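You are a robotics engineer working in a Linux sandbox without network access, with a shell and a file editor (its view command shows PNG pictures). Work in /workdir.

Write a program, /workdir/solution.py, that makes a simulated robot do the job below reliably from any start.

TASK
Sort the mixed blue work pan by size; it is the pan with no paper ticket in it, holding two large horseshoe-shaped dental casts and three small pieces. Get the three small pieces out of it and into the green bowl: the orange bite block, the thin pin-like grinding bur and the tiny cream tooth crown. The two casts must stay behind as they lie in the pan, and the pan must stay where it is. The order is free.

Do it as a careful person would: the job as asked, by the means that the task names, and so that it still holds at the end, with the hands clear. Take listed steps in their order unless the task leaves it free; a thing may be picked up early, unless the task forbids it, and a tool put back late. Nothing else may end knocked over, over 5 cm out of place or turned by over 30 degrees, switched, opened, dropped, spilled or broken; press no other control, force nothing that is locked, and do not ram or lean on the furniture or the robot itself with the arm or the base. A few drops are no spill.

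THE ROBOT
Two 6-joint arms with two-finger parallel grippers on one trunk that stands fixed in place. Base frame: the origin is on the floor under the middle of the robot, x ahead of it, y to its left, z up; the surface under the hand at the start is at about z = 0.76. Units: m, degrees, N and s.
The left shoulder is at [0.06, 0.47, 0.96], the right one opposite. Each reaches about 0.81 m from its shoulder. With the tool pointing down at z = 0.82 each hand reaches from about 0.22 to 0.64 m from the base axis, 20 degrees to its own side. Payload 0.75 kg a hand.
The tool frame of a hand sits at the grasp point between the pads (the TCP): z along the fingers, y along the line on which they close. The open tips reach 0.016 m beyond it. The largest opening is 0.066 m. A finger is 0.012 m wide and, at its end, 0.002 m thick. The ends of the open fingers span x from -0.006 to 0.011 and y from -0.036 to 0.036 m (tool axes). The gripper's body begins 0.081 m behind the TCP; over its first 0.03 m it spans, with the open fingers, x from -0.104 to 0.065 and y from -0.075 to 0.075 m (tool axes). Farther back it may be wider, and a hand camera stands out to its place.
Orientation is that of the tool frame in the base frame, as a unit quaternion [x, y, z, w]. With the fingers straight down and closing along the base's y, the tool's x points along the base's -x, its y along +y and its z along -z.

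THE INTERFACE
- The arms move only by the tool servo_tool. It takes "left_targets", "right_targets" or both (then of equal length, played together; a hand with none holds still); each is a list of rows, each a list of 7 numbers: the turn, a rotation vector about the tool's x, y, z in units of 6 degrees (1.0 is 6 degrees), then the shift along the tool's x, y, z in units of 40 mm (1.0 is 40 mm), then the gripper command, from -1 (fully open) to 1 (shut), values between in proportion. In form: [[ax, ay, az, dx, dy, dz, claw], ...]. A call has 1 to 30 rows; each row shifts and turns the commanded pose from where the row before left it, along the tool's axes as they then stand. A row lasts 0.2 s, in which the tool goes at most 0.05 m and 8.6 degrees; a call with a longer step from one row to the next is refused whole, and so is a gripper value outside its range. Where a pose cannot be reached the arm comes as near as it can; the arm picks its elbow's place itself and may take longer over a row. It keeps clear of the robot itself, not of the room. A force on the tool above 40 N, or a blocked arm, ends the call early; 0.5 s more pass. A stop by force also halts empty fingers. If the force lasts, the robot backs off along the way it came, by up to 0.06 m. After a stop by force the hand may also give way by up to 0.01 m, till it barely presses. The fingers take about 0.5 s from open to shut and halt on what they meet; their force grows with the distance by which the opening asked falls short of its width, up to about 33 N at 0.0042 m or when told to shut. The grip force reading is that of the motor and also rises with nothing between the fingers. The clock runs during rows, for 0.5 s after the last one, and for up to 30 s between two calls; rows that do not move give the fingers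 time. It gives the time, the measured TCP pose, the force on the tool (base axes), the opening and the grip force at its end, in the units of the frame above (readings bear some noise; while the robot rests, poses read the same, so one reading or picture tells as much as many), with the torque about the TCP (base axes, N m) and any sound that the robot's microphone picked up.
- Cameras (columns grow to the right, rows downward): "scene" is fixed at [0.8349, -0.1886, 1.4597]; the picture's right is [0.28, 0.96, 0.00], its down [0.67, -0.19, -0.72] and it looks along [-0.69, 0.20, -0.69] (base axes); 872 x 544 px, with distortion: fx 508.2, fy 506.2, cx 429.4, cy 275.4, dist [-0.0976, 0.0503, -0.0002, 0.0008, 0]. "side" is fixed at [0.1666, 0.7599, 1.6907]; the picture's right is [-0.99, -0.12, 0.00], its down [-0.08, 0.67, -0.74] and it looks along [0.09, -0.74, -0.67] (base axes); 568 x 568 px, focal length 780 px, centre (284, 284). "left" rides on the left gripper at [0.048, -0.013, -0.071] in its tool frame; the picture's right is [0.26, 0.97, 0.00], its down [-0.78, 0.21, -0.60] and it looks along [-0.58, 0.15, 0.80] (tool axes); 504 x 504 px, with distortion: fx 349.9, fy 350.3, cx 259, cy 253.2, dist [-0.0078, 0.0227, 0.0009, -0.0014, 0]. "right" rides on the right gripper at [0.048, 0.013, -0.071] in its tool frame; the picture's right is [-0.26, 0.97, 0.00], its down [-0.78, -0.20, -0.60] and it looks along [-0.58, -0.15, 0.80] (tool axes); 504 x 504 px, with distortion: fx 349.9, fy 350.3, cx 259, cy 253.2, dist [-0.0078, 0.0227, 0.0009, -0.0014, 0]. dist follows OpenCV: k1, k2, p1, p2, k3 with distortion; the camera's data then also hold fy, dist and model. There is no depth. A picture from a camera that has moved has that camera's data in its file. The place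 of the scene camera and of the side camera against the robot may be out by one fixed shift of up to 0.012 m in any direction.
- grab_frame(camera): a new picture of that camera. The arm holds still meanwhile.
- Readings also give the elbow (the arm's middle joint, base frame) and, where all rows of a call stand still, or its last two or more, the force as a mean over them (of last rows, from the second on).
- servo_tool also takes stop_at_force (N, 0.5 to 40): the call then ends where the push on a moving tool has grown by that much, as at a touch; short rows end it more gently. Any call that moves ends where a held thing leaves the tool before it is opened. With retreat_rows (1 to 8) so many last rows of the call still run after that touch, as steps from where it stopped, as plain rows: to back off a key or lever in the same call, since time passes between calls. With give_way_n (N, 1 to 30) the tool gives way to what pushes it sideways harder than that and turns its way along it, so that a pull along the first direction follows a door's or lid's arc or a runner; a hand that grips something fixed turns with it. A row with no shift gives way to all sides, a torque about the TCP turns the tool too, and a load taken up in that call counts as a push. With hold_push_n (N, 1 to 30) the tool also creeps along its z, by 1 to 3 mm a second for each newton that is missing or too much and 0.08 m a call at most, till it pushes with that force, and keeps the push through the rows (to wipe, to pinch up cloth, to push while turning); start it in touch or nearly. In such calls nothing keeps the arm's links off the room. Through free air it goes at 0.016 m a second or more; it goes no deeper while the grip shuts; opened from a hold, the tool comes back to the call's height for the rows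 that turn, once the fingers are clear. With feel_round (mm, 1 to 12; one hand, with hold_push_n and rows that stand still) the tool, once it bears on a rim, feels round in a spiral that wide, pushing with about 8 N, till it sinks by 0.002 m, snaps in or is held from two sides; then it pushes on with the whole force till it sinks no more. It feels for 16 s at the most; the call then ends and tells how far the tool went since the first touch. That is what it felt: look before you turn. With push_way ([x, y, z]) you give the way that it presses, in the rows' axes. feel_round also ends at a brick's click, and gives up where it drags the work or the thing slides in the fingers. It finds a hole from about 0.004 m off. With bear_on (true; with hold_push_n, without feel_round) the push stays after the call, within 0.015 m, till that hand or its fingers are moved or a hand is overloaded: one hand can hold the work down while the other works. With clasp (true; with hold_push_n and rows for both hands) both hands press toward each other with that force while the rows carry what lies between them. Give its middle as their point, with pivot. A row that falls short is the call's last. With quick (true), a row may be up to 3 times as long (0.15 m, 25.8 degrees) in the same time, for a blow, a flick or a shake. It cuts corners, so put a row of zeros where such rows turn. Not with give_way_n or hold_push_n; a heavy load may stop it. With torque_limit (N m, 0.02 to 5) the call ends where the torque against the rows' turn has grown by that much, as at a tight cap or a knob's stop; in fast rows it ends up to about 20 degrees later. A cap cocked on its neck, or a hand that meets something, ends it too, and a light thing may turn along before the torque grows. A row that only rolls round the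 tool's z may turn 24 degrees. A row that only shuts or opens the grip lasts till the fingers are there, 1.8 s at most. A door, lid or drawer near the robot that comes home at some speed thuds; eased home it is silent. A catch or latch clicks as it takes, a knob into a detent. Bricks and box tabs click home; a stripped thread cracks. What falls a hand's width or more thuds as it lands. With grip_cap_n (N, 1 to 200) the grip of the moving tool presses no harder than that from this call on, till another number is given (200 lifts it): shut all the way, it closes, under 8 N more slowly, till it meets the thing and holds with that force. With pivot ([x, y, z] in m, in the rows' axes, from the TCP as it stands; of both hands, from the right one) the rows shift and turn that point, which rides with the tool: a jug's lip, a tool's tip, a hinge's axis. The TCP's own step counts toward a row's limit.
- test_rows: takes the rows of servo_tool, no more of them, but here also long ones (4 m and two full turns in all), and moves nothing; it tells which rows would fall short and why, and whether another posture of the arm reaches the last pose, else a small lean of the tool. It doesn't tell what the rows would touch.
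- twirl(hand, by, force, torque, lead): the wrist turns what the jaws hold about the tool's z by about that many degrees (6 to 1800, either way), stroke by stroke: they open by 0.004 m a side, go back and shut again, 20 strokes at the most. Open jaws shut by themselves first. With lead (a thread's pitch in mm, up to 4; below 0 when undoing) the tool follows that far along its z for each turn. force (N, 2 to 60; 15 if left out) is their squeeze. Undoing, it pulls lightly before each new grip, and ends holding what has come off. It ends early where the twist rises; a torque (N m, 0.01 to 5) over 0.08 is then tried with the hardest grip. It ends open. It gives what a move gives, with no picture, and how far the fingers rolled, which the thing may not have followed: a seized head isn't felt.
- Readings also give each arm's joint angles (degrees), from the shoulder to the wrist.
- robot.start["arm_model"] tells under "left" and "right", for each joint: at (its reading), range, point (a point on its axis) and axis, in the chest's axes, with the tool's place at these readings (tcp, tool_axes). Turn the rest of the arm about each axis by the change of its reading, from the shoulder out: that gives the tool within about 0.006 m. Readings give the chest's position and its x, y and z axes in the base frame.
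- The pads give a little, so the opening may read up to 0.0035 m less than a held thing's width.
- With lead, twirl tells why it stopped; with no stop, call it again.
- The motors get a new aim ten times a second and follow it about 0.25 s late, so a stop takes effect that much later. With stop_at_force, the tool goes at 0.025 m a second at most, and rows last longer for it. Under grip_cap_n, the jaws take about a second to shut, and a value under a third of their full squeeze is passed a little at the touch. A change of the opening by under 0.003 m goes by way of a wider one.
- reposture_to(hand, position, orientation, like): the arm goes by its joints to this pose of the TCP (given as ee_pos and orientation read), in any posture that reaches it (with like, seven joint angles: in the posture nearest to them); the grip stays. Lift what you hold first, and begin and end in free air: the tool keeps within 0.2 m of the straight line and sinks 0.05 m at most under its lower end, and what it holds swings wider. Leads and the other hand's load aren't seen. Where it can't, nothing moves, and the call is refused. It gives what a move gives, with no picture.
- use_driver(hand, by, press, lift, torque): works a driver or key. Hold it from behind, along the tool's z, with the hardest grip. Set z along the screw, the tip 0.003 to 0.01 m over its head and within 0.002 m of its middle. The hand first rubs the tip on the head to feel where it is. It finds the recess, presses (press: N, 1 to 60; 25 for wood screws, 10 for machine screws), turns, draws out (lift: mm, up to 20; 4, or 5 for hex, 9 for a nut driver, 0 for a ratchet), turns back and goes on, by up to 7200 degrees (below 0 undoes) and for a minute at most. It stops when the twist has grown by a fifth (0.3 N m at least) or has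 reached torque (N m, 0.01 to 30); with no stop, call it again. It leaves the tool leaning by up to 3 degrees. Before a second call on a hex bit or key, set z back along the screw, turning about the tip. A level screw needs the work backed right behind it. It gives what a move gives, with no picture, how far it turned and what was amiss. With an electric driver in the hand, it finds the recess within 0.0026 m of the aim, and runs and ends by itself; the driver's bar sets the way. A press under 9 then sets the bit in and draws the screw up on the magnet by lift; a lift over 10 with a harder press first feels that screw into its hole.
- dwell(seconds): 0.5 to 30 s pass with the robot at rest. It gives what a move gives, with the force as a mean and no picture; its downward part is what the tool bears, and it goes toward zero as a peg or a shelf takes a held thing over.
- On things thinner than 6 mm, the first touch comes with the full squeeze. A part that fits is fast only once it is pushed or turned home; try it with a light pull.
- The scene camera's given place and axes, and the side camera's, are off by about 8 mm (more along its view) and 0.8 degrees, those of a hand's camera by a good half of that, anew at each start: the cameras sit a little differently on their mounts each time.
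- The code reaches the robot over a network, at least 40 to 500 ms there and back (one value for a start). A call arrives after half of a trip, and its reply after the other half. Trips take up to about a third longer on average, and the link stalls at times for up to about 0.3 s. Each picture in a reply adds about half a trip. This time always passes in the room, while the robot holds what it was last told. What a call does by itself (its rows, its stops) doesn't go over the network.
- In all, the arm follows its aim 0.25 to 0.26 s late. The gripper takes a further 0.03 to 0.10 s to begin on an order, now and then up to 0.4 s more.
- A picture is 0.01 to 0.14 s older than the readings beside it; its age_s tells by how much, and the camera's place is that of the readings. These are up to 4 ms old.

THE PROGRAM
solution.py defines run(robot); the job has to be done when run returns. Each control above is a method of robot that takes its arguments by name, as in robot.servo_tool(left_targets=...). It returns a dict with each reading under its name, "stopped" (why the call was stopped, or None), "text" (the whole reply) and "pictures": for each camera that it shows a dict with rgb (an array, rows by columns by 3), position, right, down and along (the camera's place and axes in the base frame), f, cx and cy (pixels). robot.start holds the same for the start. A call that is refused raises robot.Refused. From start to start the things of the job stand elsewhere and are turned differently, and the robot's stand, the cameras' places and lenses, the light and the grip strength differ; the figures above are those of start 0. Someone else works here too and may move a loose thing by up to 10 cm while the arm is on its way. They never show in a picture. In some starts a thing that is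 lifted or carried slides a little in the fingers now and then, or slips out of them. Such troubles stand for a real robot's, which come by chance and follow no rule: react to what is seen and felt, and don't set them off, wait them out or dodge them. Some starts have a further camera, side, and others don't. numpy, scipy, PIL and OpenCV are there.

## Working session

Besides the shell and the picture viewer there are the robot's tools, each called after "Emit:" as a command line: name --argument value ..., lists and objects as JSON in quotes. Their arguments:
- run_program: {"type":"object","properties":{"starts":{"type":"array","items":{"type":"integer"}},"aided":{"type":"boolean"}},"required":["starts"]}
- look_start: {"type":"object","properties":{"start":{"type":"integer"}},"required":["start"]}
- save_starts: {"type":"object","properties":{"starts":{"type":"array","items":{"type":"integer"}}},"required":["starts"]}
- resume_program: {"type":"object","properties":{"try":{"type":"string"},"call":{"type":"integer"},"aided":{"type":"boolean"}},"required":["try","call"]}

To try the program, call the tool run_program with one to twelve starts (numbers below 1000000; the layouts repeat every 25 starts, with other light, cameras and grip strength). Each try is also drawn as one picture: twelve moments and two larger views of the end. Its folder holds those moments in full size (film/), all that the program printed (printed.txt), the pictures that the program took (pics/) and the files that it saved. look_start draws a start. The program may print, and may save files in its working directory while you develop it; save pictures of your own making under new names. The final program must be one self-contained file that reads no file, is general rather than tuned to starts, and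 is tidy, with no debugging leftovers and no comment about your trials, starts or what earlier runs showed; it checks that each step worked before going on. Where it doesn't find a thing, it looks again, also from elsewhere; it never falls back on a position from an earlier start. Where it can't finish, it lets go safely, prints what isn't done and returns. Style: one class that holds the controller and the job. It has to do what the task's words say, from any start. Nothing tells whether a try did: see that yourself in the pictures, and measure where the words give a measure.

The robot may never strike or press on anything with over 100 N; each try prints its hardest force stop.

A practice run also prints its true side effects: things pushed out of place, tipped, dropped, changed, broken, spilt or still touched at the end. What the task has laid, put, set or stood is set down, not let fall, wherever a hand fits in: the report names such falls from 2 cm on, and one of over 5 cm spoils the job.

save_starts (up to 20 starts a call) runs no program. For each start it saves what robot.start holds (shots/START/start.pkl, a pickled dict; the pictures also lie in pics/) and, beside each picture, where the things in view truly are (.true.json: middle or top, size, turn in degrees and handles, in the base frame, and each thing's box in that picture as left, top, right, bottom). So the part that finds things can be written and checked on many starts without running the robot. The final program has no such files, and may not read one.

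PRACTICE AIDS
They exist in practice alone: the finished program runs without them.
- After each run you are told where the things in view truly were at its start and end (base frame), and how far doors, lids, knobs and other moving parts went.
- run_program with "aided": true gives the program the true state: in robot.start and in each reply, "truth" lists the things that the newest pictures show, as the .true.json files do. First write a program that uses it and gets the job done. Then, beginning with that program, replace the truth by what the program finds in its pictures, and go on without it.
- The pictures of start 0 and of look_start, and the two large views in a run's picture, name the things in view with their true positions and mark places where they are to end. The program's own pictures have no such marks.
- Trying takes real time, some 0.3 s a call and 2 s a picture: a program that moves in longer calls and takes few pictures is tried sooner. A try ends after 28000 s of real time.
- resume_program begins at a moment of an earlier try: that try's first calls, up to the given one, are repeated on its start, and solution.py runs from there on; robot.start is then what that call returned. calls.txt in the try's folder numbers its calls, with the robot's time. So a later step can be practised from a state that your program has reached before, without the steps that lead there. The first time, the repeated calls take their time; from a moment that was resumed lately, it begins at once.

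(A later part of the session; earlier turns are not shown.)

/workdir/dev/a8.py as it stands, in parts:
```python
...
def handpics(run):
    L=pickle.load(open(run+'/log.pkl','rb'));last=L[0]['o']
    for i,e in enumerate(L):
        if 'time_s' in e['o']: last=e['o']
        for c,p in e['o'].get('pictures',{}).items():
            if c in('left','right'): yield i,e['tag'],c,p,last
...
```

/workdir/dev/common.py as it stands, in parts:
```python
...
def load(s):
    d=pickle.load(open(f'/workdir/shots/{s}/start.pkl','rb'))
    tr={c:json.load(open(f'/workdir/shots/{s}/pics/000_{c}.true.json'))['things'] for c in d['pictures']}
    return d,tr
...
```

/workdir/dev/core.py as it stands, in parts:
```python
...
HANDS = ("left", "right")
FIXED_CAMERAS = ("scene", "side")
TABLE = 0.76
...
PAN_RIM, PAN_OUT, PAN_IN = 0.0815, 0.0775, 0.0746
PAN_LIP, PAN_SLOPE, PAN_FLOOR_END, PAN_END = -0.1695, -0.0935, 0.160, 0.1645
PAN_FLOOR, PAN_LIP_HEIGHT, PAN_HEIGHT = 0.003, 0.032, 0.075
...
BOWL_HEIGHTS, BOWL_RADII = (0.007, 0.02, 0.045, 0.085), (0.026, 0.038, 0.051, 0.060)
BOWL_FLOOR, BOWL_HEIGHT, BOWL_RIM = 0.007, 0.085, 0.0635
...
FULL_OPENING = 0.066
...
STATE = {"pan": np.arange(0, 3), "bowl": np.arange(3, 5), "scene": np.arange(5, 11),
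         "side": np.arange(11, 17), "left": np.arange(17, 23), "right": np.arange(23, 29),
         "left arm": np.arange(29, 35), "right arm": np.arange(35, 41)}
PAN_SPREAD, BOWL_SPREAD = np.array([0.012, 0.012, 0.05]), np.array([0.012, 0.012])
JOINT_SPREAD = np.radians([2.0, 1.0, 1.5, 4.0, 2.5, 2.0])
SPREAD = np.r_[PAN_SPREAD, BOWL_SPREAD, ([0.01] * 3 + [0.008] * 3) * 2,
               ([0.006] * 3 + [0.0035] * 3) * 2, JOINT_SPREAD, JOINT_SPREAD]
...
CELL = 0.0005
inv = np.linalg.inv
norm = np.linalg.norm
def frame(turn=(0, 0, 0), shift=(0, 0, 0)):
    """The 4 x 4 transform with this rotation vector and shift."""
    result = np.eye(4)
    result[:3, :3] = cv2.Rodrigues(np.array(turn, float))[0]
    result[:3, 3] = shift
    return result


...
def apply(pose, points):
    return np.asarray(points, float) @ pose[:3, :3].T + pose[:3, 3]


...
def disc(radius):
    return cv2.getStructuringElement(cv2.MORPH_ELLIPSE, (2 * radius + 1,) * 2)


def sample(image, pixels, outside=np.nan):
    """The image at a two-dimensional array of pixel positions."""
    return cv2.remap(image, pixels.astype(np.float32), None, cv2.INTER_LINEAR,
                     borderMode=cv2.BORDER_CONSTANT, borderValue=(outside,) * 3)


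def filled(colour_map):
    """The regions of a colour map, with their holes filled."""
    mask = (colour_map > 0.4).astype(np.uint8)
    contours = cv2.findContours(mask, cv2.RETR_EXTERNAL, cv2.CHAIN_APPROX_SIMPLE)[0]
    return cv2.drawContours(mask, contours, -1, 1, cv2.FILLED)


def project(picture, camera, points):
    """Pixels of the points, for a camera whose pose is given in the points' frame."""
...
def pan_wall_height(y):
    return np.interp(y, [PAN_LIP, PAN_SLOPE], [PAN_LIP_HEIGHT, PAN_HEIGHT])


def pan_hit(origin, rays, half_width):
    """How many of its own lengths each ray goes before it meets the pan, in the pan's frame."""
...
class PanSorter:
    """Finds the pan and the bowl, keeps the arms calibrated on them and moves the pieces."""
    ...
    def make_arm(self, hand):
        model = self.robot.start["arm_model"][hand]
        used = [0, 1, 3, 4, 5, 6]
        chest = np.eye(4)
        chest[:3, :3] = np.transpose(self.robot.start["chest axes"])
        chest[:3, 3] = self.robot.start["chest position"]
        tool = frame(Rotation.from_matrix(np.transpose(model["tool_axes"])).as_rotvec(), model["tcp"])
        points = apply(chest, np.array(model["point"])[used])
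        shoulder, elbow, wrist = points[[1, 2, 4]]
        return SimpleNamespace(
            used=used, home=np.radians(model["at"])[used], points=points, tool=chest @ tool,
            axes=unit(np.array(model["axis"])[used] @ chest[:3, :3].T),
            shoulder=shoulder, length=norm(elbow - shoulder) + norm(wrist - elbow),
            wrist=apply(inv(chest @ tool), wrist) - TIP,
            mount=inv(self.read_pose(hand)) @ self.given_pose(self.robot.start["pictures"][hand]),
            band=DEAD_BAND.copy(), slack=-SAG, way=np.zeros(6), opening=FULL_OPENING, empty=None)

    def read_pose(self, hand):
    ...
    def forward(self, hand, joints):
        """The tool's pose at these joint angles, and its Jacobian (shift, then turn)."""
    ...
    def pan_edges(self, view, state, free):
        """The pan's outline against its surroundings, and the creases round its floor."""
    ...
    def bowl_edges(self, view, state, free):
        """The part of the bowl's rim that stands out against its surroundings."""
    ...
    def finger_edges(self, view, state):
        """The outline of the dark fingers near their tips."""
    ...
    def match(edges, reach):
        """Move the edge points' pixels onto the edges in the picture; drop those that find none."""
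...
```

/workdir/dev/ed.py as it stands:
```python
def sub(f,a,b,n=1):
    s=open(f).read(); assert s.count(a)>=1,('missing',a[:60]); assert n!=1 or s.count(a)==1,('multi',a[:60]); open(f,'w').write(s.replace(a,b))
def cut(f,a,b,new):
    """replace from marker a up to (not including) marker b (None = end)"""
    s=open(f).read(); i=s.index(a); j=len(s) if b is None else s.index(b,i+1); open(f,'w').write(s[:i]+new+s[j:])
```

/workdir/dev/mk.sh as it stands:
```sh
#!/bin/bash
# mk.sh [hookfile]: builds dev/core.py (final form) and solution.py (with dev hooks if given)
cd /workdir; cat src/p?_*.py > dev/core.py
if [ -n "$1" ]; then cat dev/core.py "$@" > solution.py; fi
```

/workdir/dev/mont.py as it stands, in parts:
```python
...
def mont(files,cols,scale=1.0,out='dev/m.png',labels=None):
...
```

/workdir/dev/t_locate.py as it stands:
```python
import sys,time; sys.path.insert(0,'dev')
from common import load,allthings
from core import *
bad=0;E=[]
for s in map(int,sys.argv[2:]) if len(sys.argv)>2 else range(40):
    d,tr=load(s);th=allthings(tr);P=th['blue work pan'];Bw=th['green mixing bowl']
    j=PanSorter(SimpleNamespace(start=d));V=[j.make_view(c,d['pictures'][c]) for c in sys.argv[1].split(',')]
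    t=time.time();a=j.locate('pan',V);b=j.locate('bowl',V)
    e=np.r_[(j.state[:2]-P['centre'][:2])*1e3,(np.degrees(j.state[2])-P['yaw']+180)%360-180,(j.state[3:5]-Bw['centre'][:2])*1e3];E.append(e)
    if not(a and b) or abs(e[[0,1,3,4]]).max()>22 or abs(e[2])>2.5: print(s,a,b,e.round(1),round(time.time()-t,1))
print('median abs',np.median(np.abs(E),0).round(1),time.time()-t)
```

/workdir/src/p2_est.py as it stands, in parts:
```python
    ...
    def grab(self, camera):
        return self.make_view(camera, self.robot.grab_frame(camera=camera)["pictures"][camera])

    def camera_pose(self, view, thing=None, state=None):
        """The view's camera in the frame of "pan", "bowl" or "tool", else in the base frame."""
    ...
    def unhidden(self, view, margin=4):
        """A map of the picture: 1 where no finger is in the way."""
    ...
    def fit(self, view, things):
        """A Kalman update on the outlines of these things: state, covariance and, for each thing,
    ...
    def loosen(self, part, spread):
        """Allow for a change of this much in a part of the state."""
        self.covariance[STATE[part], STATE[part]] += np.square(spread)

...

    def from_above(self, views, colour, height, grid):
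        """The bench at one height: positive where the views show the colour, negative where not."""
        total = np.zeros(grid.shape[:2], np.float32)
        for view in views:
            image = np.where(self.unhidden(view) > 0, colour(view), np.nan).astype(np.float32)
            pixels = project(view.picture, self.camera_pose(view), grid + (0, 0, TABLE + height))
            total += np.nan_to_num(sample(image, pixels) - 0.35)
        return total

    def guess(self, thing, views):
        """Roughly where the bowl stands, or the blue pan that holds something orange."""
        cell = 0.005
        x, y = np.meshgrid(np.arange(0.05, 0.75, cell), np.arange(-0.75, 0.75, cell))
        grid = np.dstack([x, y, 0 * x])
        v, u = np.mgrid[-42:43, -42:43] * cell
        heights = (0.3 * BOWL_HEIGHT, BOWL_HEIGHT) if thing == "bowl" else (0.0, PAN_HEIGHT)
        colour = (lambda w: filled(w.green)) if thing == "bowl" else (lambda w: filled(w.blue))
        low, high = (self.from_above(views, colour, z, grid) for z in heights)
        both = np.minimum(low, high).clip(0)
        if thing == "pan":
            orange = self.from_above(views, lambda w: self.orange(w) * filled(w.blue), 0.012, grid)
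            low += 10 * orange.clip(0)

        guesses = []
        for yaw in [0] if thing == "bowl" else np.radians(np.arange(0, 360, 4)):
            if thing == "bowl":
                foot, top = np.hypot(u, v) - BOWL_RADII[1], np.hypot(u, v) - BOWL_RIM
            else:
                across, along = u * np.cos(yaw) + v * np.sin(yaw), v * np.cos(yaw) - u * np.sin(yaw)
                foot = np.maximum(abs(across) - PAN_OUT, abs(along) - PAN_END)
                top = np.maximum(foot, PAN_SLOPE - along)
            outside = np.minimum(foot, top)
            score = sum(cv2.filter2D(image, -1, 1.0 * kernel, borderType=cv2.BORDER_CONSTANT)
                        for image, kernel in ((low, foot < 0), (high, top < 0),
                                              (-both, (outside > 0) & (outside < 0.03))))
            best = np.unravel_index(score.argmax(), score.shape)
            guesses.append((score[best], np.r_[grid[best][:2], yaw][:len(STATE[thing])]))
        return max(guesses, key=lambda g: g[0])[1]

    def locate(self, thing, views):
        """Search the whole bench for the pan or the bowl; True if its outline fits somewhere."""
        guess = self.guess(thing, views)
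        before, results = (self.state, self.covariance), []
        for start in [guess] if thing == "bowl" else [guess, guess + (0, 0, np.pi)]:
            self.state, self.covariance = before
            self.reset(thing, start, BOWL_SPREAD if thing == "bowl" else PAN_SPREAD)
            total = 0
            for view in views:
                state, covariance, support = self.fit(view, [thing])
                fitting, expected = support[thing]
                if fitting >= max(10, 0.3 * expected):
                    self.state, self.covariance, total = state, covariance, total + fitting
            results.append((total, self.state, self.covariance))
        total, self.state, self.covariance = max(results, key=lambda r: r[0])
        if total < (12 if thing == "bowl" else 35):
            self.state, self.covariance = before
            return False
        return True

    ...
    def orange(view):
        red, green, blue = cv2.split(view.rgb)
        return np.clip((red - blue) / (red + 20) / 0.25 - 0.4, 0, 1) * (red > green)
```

View /workdir/dev/m1.png

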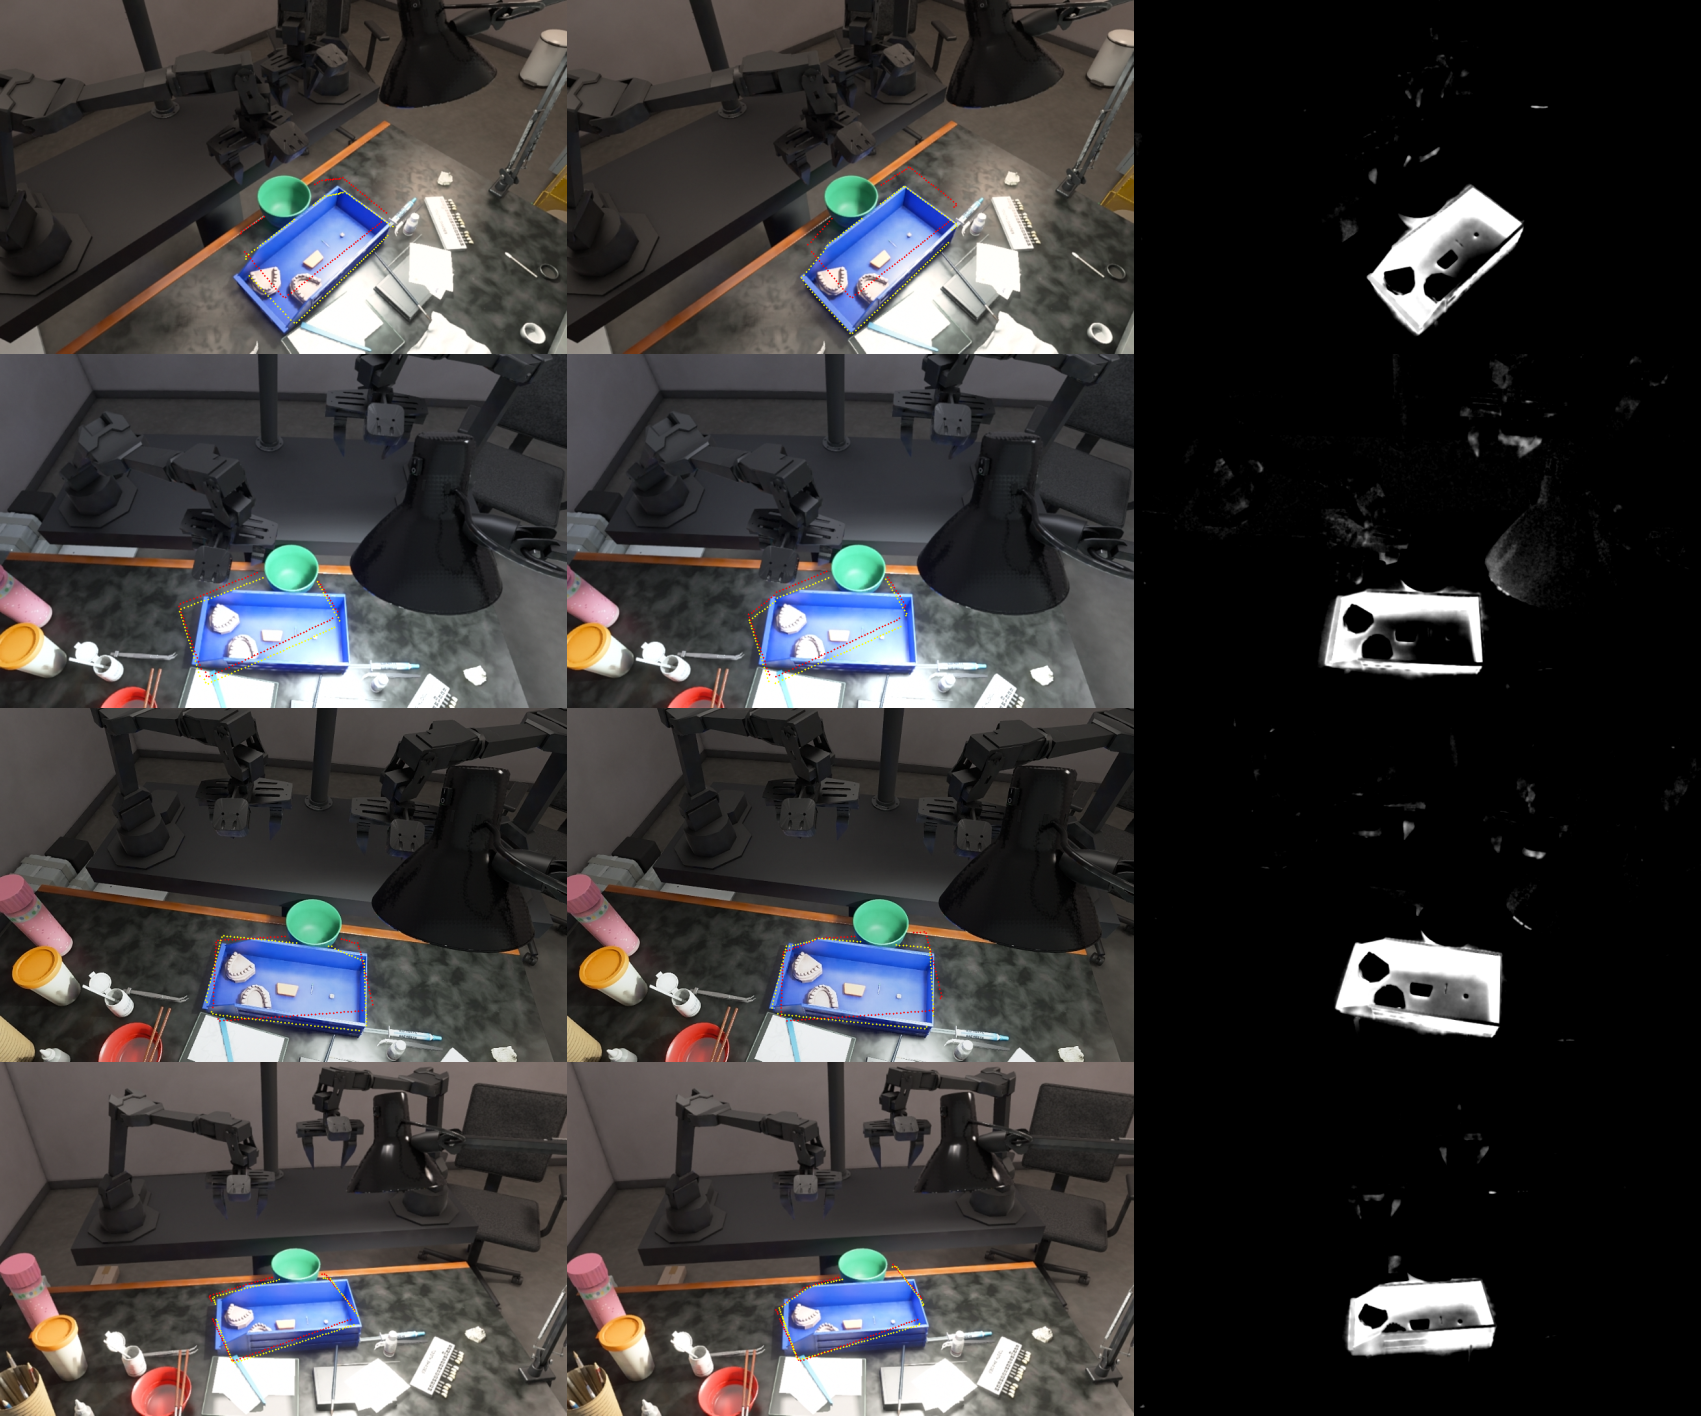

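```bash
cd /workdir; python - <<'E'
import sys; sys.path.insert(0,'dev')
from ed import *
f='src/p2_est.py'
cut(f,'    def from_above(','    def locate(','''    def guess(self, thing, views):
        """Where the silhouette of the bowl, or of a blue pan that holds something orange, best
        covers its colour in the views; None if no view shows that colour on the bench."""
        if thing == "bowl":
            corners = [(r * np.cos(a), r * np.sin(a), z) for a in np.radians(np.arange(0, 360, 20))
                       for r, z in ((0.03, 0), (BOWL_RADII[2], BOWL_HEIGHTS[2]), (BOWL_RIM, BOWL_HEIGHT))]
        else:
            corners = [(x, y, z) for x in (-PAN_RIM, PAN_RIM) for y in (PAN_LIP, PAN_SLOPE, PAN_END)
                       for z in (0, pan_wall_height(y))]
        maps, seeds = [], []
        for view in views:
            camera, picture = self.camera_pose(view), view.picture
            mask = filled(view.green if thing == "bowl" else view.blue)
            worth = (mask - 0.4 + (5 * mask * self.orange(view) if thing == "pan" else 0))
            maps.append((picture, camera, (worth * self.unhidden(view))[::2, ::2].astype(np.float32)))
            _, _, stats, middles = cv2.connectedComponentsWithStats(mask)
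            for i in 1 + np.argsort(-stats[1:, cv2.CC_STAT_AREA])[:3]:
                pixel = (middles[i] - (picture["cx"], picture["cy"])) / picture["f"]
                ray = camera[:3, :3] @ np.r_[pixel, 1]
                point = camera[:3, 3] + ray * (TABLE + 0.04 - camera[2, 3]) / min(ray[2], -1e-3)
                if stats[i, cv2.CC_STAT_AREA] > 500 and norm(point[:2]) < 0.75:
                    seeds.append(point[:2])

        def score(place):
            points = apply(frame((0, 0, place[2]), (place[0], place[1], TABLE)), corners)
            total = 0
            for picture, camera, worth in maps:
                hull = cv2.convexHull((project(picture, camera, points) / 2).round().astype(np.int32))
                inside = cv2.fillConvexPoly(np.zeros_like(worth), hull, 1)
                scale = norm(points.mean(0) - camera[:3, 3]) / picture["f"]
                total += np.vdot(inside, worth) * min(scale, 0.0015) ** 2
            return total

        def climb(place):
            best = score(place)
            for size in (8, 4, 2, 1):
                steps = size * np.diag([0.003, 0.003, 0.02])[:len(STATE[thing])]
                for _ in range(6):
                    value, near = max(((score(place + s), place + s) for s in (*steps, *-steps)),
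                                      key=lambda pair: pair[0])
                    if value <= best:
                        break
                    best, place = value, near
            return best, place[:len(STATE[thing])]

        yaws = [0] if thing == "bowl" else np.radians(np.arange(0, 360, 20))
        starts = sorted((np.r_[seed, yaw] for seed in seeds for yaw in yaws), key=score)[-8:]
        return max(map(climb, starts), key=lambda pair: pair[0])[1] if starts else None

''')
sub(f,'''        guess = self.guess(thing, views)
''','''        guess = self.guess(thing, views)
        if guess is None:
            return False
''')
E
dev/mk.sh; export OMP_NUM_THREADS=1; python dev/t_locate.py scene,side & python dev/t_locate.py scene > /tmp/o2; wait; echo; cat /tmp/o2
```

```text
34 True True [-5.4 22.9  0.1 -8.8 24.8] 1.3
39 True True [-18.    1.    0.1 -22.3   1.3] 1.2
median abs [5.2 5.1 0.2 5.9 5.6] 1.2103190422058105

9 True True [-22.1   2.3   0.1 -25.1   5.4] 0.7
30 True False [ 1.10e+00  4.00e-01 -1.00e-01 -3.12e+02 -3.00e+01] 0.6
39 True True [-24.2  10.7   0.1 -28.9   9.8] 0.7
median abs [7.8 5.3 0.4 9.6 6.3] 0.7142453193664551
```

```bash
cd /workdir; cat >> src/p2_est.py <<'E'
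    def survey_bench(self, things, views=()):
        """Find these things afresh with the fixed cameras and the given views."""
        cameras = [c for c in FIXED_CAMERAS if c in self.robot.start["pictures"]]
        views = [self.grab(camera) for camera in cameras] + list(views)
        return all([self.locate(thing, views) for thing in things])

    def look(self, hand):
        """Take a picture with the hand's camera and correct the estimates by it. Whatever is
        no longer where it was is searched for."""
        view, arm = self.grab(hand), self.arms[hand]
        if arm.seen_at is None:
            shift = np.zeros((3, len(self.state)))
            shift[:, STATE[hand + " arm"]] = self.forward(hand, view.joints)[1][:3] / TIP_SPREAD
            self.covariance = inv(inv(self.covariance) + shift.T @ shift)
        else:
            self.loosen(hand + " arm", 0.001 + 0.01 * np.minimum(abs(view.joints - arm.seen_at), 0.5))
        arm.seen_at = view.joints

        if view.opening > 0.013 and not arm.holds:
            state, covariance, support = self.fit(view, ["tool"])
            if support["tool"][0] >= 25:
                self.state, self.covariance = state, covariance
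        for attempt in range(2):
            state, covariance, support = self.fit(view, ["pan", "bowl"])
            view.support = support
            lost = [thing for thing, (fitting, expected) in support.items()
                    if expected >= 15 and fitting < 0.3 * expected]
            if not lost:
                self.state, self.covariance = state, covariance
                break
            if attempt == 0:
                self.survey_bench(lost, [view])
        return view

E
cat > src/p3_det.py <<'E'
    # ---- The pieces ----

    def plan_view(self, view, thing, height):
        """The picture laid flat on a level in the pan or the bowl, with a map of what it shows."""
        half = np.array([PAN_IN, PAN_FLOOR_END] if thing == "pan" else [BOWL_RADII[2]] * 2)
        x, y = np.meshgrid(*(np.arange(-h, h, CELL) for h in half))
        points = np.dstack([x, y, 0 * x + height])
        camera = self.camera_pose(view, thing)
        pixels = project(view.picture, camera, points)
        shown = sample(self.unhidden(view), pixels, 0) > 0.99
        rays = points - camera[:3, 3]
        shown &= rays @ camera[:3, 2] > 0.6 * norm(rays, axis=2)
        if thing == "pan":
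            hit = pan_hit(camera[:3, 3], rays.reshape(-1, 3), PAN_RIM - 0.003).reshape(x.shape)
            bowl = cv2.dilate(cv2.erode(view.green, disc(9)), disc(14))
            shown &= (hit > 0.999) & (sample(bowl, pixels, 0) < 0.5)
        else:
            shown &= np.hypot(x, y) < half[0]
        rgb = cv2.remap(view.rgb, pixels.astype(np.float32), None, cv2.INTER_LINEAR,
                        borderMode=cv2.BORDER_REPLICATE)
        return SimpleNamespace(rgb=rgb, shown=shown, corner=-half, eye=camera[:3, 3])

    @staticmethod
    def blobs(plan, mask):
        """The connected patches of a mask: middle, area, sides and angle of the box round each."""
        count, labels, stats, middles = cv2.connectedComponentsWithStats((mask & plan.shown).astype(np.uint8))
        rim = cv2.dilate((~plan.shown).astype(np.uint8), disc(1)) > 0
        for i in range(1, count):
            area = stats[i, cv2.CC_STAT_AREA] * CELL ** 2
            if area < 3e-6:
                continue
            inside = labels == i
            _, (a, b), angle = cv2.minAreaRect(cv2.findNonZero(inside.astype(np.uint8)))
            yield SimpleNamespace(place=plan.corner + middles[i] * CELL, area=area, inside=inside,
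                                  long=(max(a, b) + 1) * CELL, short=(min(a, b) + 1) * CELL,
                                  angle=np.radians(angle + (90 if b > a else 0)),
                                  whole=not (inside & rim).any())

    def find_block(self, view, thing="pan"):
        """The orange patch that shows at the heights of both the block's foot and its top."""
        floor = PAN_FLOOR if thing == "pan" else BOWL_FLOOR
        foot, top = (self.plan_view(view, thing, floor + z) for z in (0.001, 0.011))
        warmth = np.minimum(*((p.rgb[..., 0] - p.rgb[..., 2]) / (p.rgb[..., 0] + 20)
                              * (p.rgb[..., 0] > p.rgb[..., 1]) for p in (foot, top)))
        top.shown &= foot.shown
        peak = cv2.erode(cv2.blur(warmth * top.shown, (5, 5)), disc(6)).max()
        found = [b for b in self.blobs(top, warmth > 0.45 * peak) if 3e-4 < b.area < 20e-4]
        return max(found, key=lambda b: warmth[b.inside].sum()) if found and peak > 0.16 else None

    @staticmethod
    def not_floor(plan):
        """Where something lies on the blue floor: neither blue nor the white of its glare."""
        red, green, blue = cv2.split(plan.rgb)
        around = cv2.morphologyEx(blue, cv2.MORPH_CLOSE, disc(20))
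        mask = ((red > 0.72 * blue) & (blue < 0.88 * around)) | (red > blue + 6)
        return cv2.morphologyEx(mask.astype(np.uint8), cv2.MORPH_CLOSE, disc(3)) > 0

    def find_crown(self, view):
        """Compact pale patches of the crown's size."""
        plan = self.plan_view(view, "pan", PAN_FLOOR + 0.005)
        mask = cv2.morphologyEx(self.not_floor(plan).astype(np.uint8), cv2.MORPH_OPEN, disc(3)) > 0
        return [b for b in self.blobs(plan, mask)
                if 45e-6 < b.area < 240e-6 and b.short > 0.006 and b.long < min(0.022, 2 * b.short)]

    def find_bur(self, view):
        """Small green heads, each with the direction in which a thin shank leaves it."""
        plan = self.plan_view(view, "pan", PAN_FLOOR + 0.0018)
        red, green, blue = cv2.split(plan.rgb)
        mask = (green - red > 0.62 * (blue - red)) & (green > red + 12) & (blue < 235)
        found = []
        for head in self.blobs(plan, mask):
            if head.area > 70e-6 or head.long > 0.016:
                continue
            angles = np.radians(np.arange(0, 360, 2))
            along = np.c_[np.cos(angles), np.sin(angles)]
            across = along[:, None, ::-1] * (-1, 1)
            line = head.place + along[:, None] * np.linspace(0.007, 0.021, 15)[:, None]
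            image = np.where(plan.shown[..., None], plan.rgb, np.nan).astype(np.float32)
            strips = [sample(image, (line + side * across - plan.corner) / CELL)
                      for side in (-0.0035, -0.0006, 0, 0.0006, 0.0035)]
            contrast = np.mean([np.minimum(norm(s - strips[0], axis=2), norm(s - strips[4], axis=2))
                                for s in strips[1:4]], 0)
            score = np.sqrt(np.nan_to_num(contrast)).mean(1) ** 2
            best = score.argmax()
            head.angle, head.contrast = angles[best], score[best]
            head.place = head.place + 0.012 * along[best]
            found.append(head)
        return found

E
python - <<'E'
import sys; sys.path.insert(0,'dev')
from ed import *
sub('src/p0_head.py','JOINT_SPREAD = np.radians([2.0, 1.0, 1.5, 4.0, 2.5, 2.0])','JOINT_SPREAD, TIP_SPREAD = np.radians([2.0, 1.0, 1.5, 4.0, 2.5, 2.0]), 0.008')
sub('src/p0_head.py','([0.01] * 3 + [0.008] * 3) * 2','([0.01] * 3 + [0.01] * 3) * 2')
sub('src/p1_kin.py','opening=FULL_OPENING, empty=None)','opening=FULL_OPENING,\n            empty=None, holds=None, seen_at=None)')
E
dev/mk.sh; cat > dev/t_replay0.py <<'E'
import sys,time,pickle; sys.path.insert(0,'dev')
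from core import *
from a8 import handpics
from mont import mont
np.set_printoptions(precision=1,suppress=True,linewidth=200,floatmode='fixed',sign=' ')
for run in sys.argv[1:]:
    L=pickle.load(open(run+'/log.pkl','rb'));d=L[0]['o'];T={t['name']:t for t in d['truth']};P=T['blue work pan']
    Tp=frame((0,0,np.radians(P['yaw'])),(*P['centre'][:2],TABLE));tl={k:apply(inv(Tp),T[n]['centre'])[:2] for k,n in(('b','bite block'),('c','porcelain crown'),('r','grinding bur'))}
    cur=dict(d['pictures']);j=PanSorter(SimpleNamespace(start=d,grab_frame=lambda camera:dict(pictures=cur)))
    j.survey_bench(['pan','bowl']);print(run)
    for i,tag,h,p,o in handpics(run):
        if not i:continue
        cur[h]=p;j.reading=o;t=time.time();v=j.look(h);t1=time.time()-t
        b=j.find_block(v);C=j.find_crown(v);R=j.find_bur(v)
        print(f"{tag:7s}",[(int(a),c) for a,c in v.support.values()],'' if tag not in('down','bowl','pan','bowl805') else f"pan{(j.state[:2]-P['centre'][:2])*1e3} dq{np.degrees(j.state[STATE[h+' arm']])}",
          'B',b and f"{(b.place-tl['b'])*1e3}{b.area*1e6:.0f} {np.degrees(b.angle)%180:.0f}{'w' if b.whole else ''}",'C',*[f"{(c.place-tl['c'])*1e3}{c.area*1e6:.0f}" for c in C],'R',*[f"{(c.place-tl['r'])*1e3}{c.area*1e6:.0f} {np.degrees(c.angle):.0f} c{c.contrast:.0f}" for c in R])
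    print(round(t1,1),round(time.time()-t,1))
E
export OMP_NUM_THREADS=1; python dev/t_replay0.py runs/004_start26 & python dev/t_replay0.py runs/004_start5 > /tmp/o2; wait; cat /tmp/o2
```

```text
runs/004_start26
down    [(35, 53), (10, 10)] pan[-6.6 -2.3] dq[ 0.4  0.5 -1.2 -0.3  3.3  0.8] B None C [ 1.7  1.4]65 R [ 10.2   1.2]7 56 c5
bowl    [(44, 56), (28, 35)] pan[-6.3 -3.4] dq[ 0.2  0.9 -1.1 -0.3  2.2  0.7] B [ 1.9  0.6]739 90w C [ 1.4  1.5]63 R
between [(34, 48), (19, 26)]  B [ 2.1  2.8]778 90 C [ 1.5  1.7]64 R [ 3.5  1.4]12 0 c51
pan     [(29, 29), (0, 0)] pan[-7.8 -3.2] dq[ 0.3  0.8 -1.1 -0.0  2.1  0.6] B [ 0.5  0.5]978 90w C [-0.6 -0.4]139 R [ 2.4 -0.1]20 356 c68
bur86   [(27, 27), (0, 0)]  B [-1.3 -0.3]730 87 C [  16.7 -141.4]73 [ 0.2 -0.5]119 R [ 2.7 -0.2]6 0 c63
bur83   [(26, 26), (0, 0)]  B [-2.8 -1.2]563 90 C [ 0.0  0.5]95 R [ 2.6 -0.4]8 0 c73
shut    [(0, 3), (0, 0)]  B [ 0.7 -0.7]920 91w C [  22.9 -136.0]47 [-0.0  0.3]95 R [ 2.1 -0.5]7 0 c59
g.5     [(8, 8), (0, 0)]  B [ 0.8 -0.9]924 90w C [ 0.2  0.0]98 R [ 2.4 -0.6]8 0 c55
bur805  [(6, 7), (0, 0)]  B [-1.6 -4.5]545 90 C R [ 2.2 -0.9]8 0 c94
bur785  [(0, 0), (0, 0)]  B None C R [ 2.3 -0.9]9 0 c81
bur776  [(0, 0), (0, 0)]  B None C R [ 2.4 -0.9]12 0 c72
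up85    [(12, 14), (0, 0)]  B [-0.8 -3.4]731 90 C R [ 2.5 -0.7]7 0 c76
cr84    [(6, 14), (0, 0)]  B None C [ 1.1 -0.7]60 R [ 2.1 -1.0]10 0 c95
cr80    [(0, 0), (0, 0)]  B None C [ 1.5 -0.4]53 R [ 1.9 -0.8]11 0 c83
cr785   [(0, 0), (0, 0)]  B None C [ 0.9 -0.6]64 R [ 2.0 -1.2]12 0 c78
bb85    [(24, 24), (0, 0)]  B [-0.0 -0.9]952 90w C [ 0.0  2.4]87 R [ 1.4 -0.2]20 356 c95
bb85r   [(36, 37), (0, 0)]  B [-0.8 -0.2]1039 90w C R
bb81r   [(33, 34), (0, 0)]  B [-0.4 -0.6]1014 90w C R
bowl    [(16, 16), (15, 27)] pan[-7.6 -3.1] dq[ 0.3  0.1 -0.4  0.2  1.4  0.2] B None C [ 4.8 -0.0]66 R
bowl85  [(13, 17), (7, 16)]  B None C R
bowl805 [(0, 0), (7, 7)] pan[-7.6 -4.0] dq[ 0.5  0.5 -0.6  0.0  1.6  0.4] B None C R
0.3 1.0
runs/004_start5
down    [(57, 57), (17, 18)] pan[ 7.6  4.8] dq[ 1.0 -0.8  0.0 -2.2 -0.4 -0.4] B None C R
bowl    [(24, 52), (42, 43)] pan[ 10.5   1.2] dq[ 0.6  0.1  0.5 -2.7 -2.4 -1.1] B [ 1.7 -1.5]561 90 C [  70.3 -171.8]88 [  37.1 -160.7]60 [  43.8 -154.2]57 [ 1.4  2.2]50 R
between [(16, 41), (25, 26)]  B [ 0.4 -3.2]625 90w C [ 0.4  2.4]54 R [ 2.3  1.6]11 0 c53
pan     [(28, 31), (3, 3)] pan[ 10.2   2.4] dq[ 0.5  0.1  0.2 -2.6 -2.4 -0.7] B [ 0.1 -0.0]934 90w C [ 0.1  1.5]78 R [ 1.5 -0.6]24 354 c73
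bur86   [(24, 26), (0, 0)]  B [-2.2  2.0]610 91 C [  15.6 -146.0]209 [ 0.5  1.4]75 R [ 1.6 -0.0]8 358 c73
bur83   [(12, 25), (0, 0)]  B [-3.2  2.3]485 89 C [  13.6 -144.5]102 [-0.3  0.7]62 R [ 1.4 -0.1]10 358 c72
shut    [(0, 3), (0, 0)]  B [-1.8 -1.8]770 90w C [ 0.5  1.1]73 R [ 2.0 -0.2]14 358 c61
g.5     [(1, 8), (0, 0)]  B [-2.1 -1.9]689 90w C [  46.3 -151.3]72 [ 0.2  1.3]68 R [ 1.9 -0.0]14 358 c67
bur805  [(3, 10), (0, 0)]  B [-1.2 -5.9]535 90 C [  33.1 -145.2]77 [ 0.6  1.6]74 R [ 2.0 -0.2]10 358 c70
bur785  [(0, 0), (0, 0)]  B None C R [ 1.5  0.3]11 0 c62
bur776  [(0, 0), (0, 0)]  B None C R [ 1.3  0.4]12 0 c49
up85    [(13, 14), (0, 0)]  B [ 0.4 -6.4]744 90 C R [ 3.0 -1.6]12 358 c62
cr84    [(10, 13), (0, 0)]  B None C [ 2.1 -0.4]52 R [ 2.2 -2.3]15 0 c82
cr80    [(7, 11), (0, 0)]  B None C [ 1.2 -0.9]57 R [ 0.8 -1.7]15 0 c72
cr785   [(0, 0), (0, 0)]  B None C R [ 1.0 -2.0]14 358 c55
bowl    [(15, 16), (16, 34)] pan[ 9.1  3.4] dq[ 0.5 -0.4  0.4 -2.4 -2.4 -0.3] B None C R
bowl85  [(16, 16), (11, 21)]  B None C R
bowl805 [(0, 0), (0, 6)] pan[ 8.4  3.1] dq[ 0.5 -0.5  1.1 -2.6 -2.7 -0.1] B None C R
0.3 1.0
```

```bash
cd /workdir; cat > dev/viz.py <<'E'
from core import *
def overlay(j,v,gamma=.8):
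    im=(255*(v.picture['rgb'][:,:,::-1]/255.)**gamma).astype(np.uint8).copy();free=j.unhidden(v)
    c=cv2.findContours((free<.5).astype(np.uint8),cv2.RETR_LIST,cv2.CHAIN_APPROX_SIMPLE)[0];cv2.drawContours(im,c,-1,(160,160,160),1)
    for e in j.pan_edges(v,j.state,free)+j.bowl_edges(v,j.state,free)+(j.finger_edges(v,j.state) if v.camera in HANDS else []):
        for u in e.pixels: cv2.circle(im,tuple(int(a+.5) for a in u),1,(0,0,255) if len(e.images)==2 else (255,0,255),-1)
        if len(e.points):
            j.match(e,4)
            for u in e.pixels: cv2.circle(im,tuple(int(a+.5) for a in u),1,(0,255,255),-1)
    return im
E
python - <<'E'
import sys; sys.path.insert(0,'dev')
from ed import *
sub('dev/t_replay0.py',"        b=j.find_block(v)","        if tag in('down','bowl','between','pan','bur83','g.5','bowl85'): ims.append(overlay(j,v))\n        b=j.find_block(v)")
sub('dev/t_replay0.py',"for run in","from viz import *\nims=[]\nfor run in")
open('dev/t_replay0.py','a').write("mont(ims[:8],4,.9,'dev/m1.png')\n")
E
python dev/t_replay0.py runs/004_start5 >/dev/null
```

```text
(no output)
```

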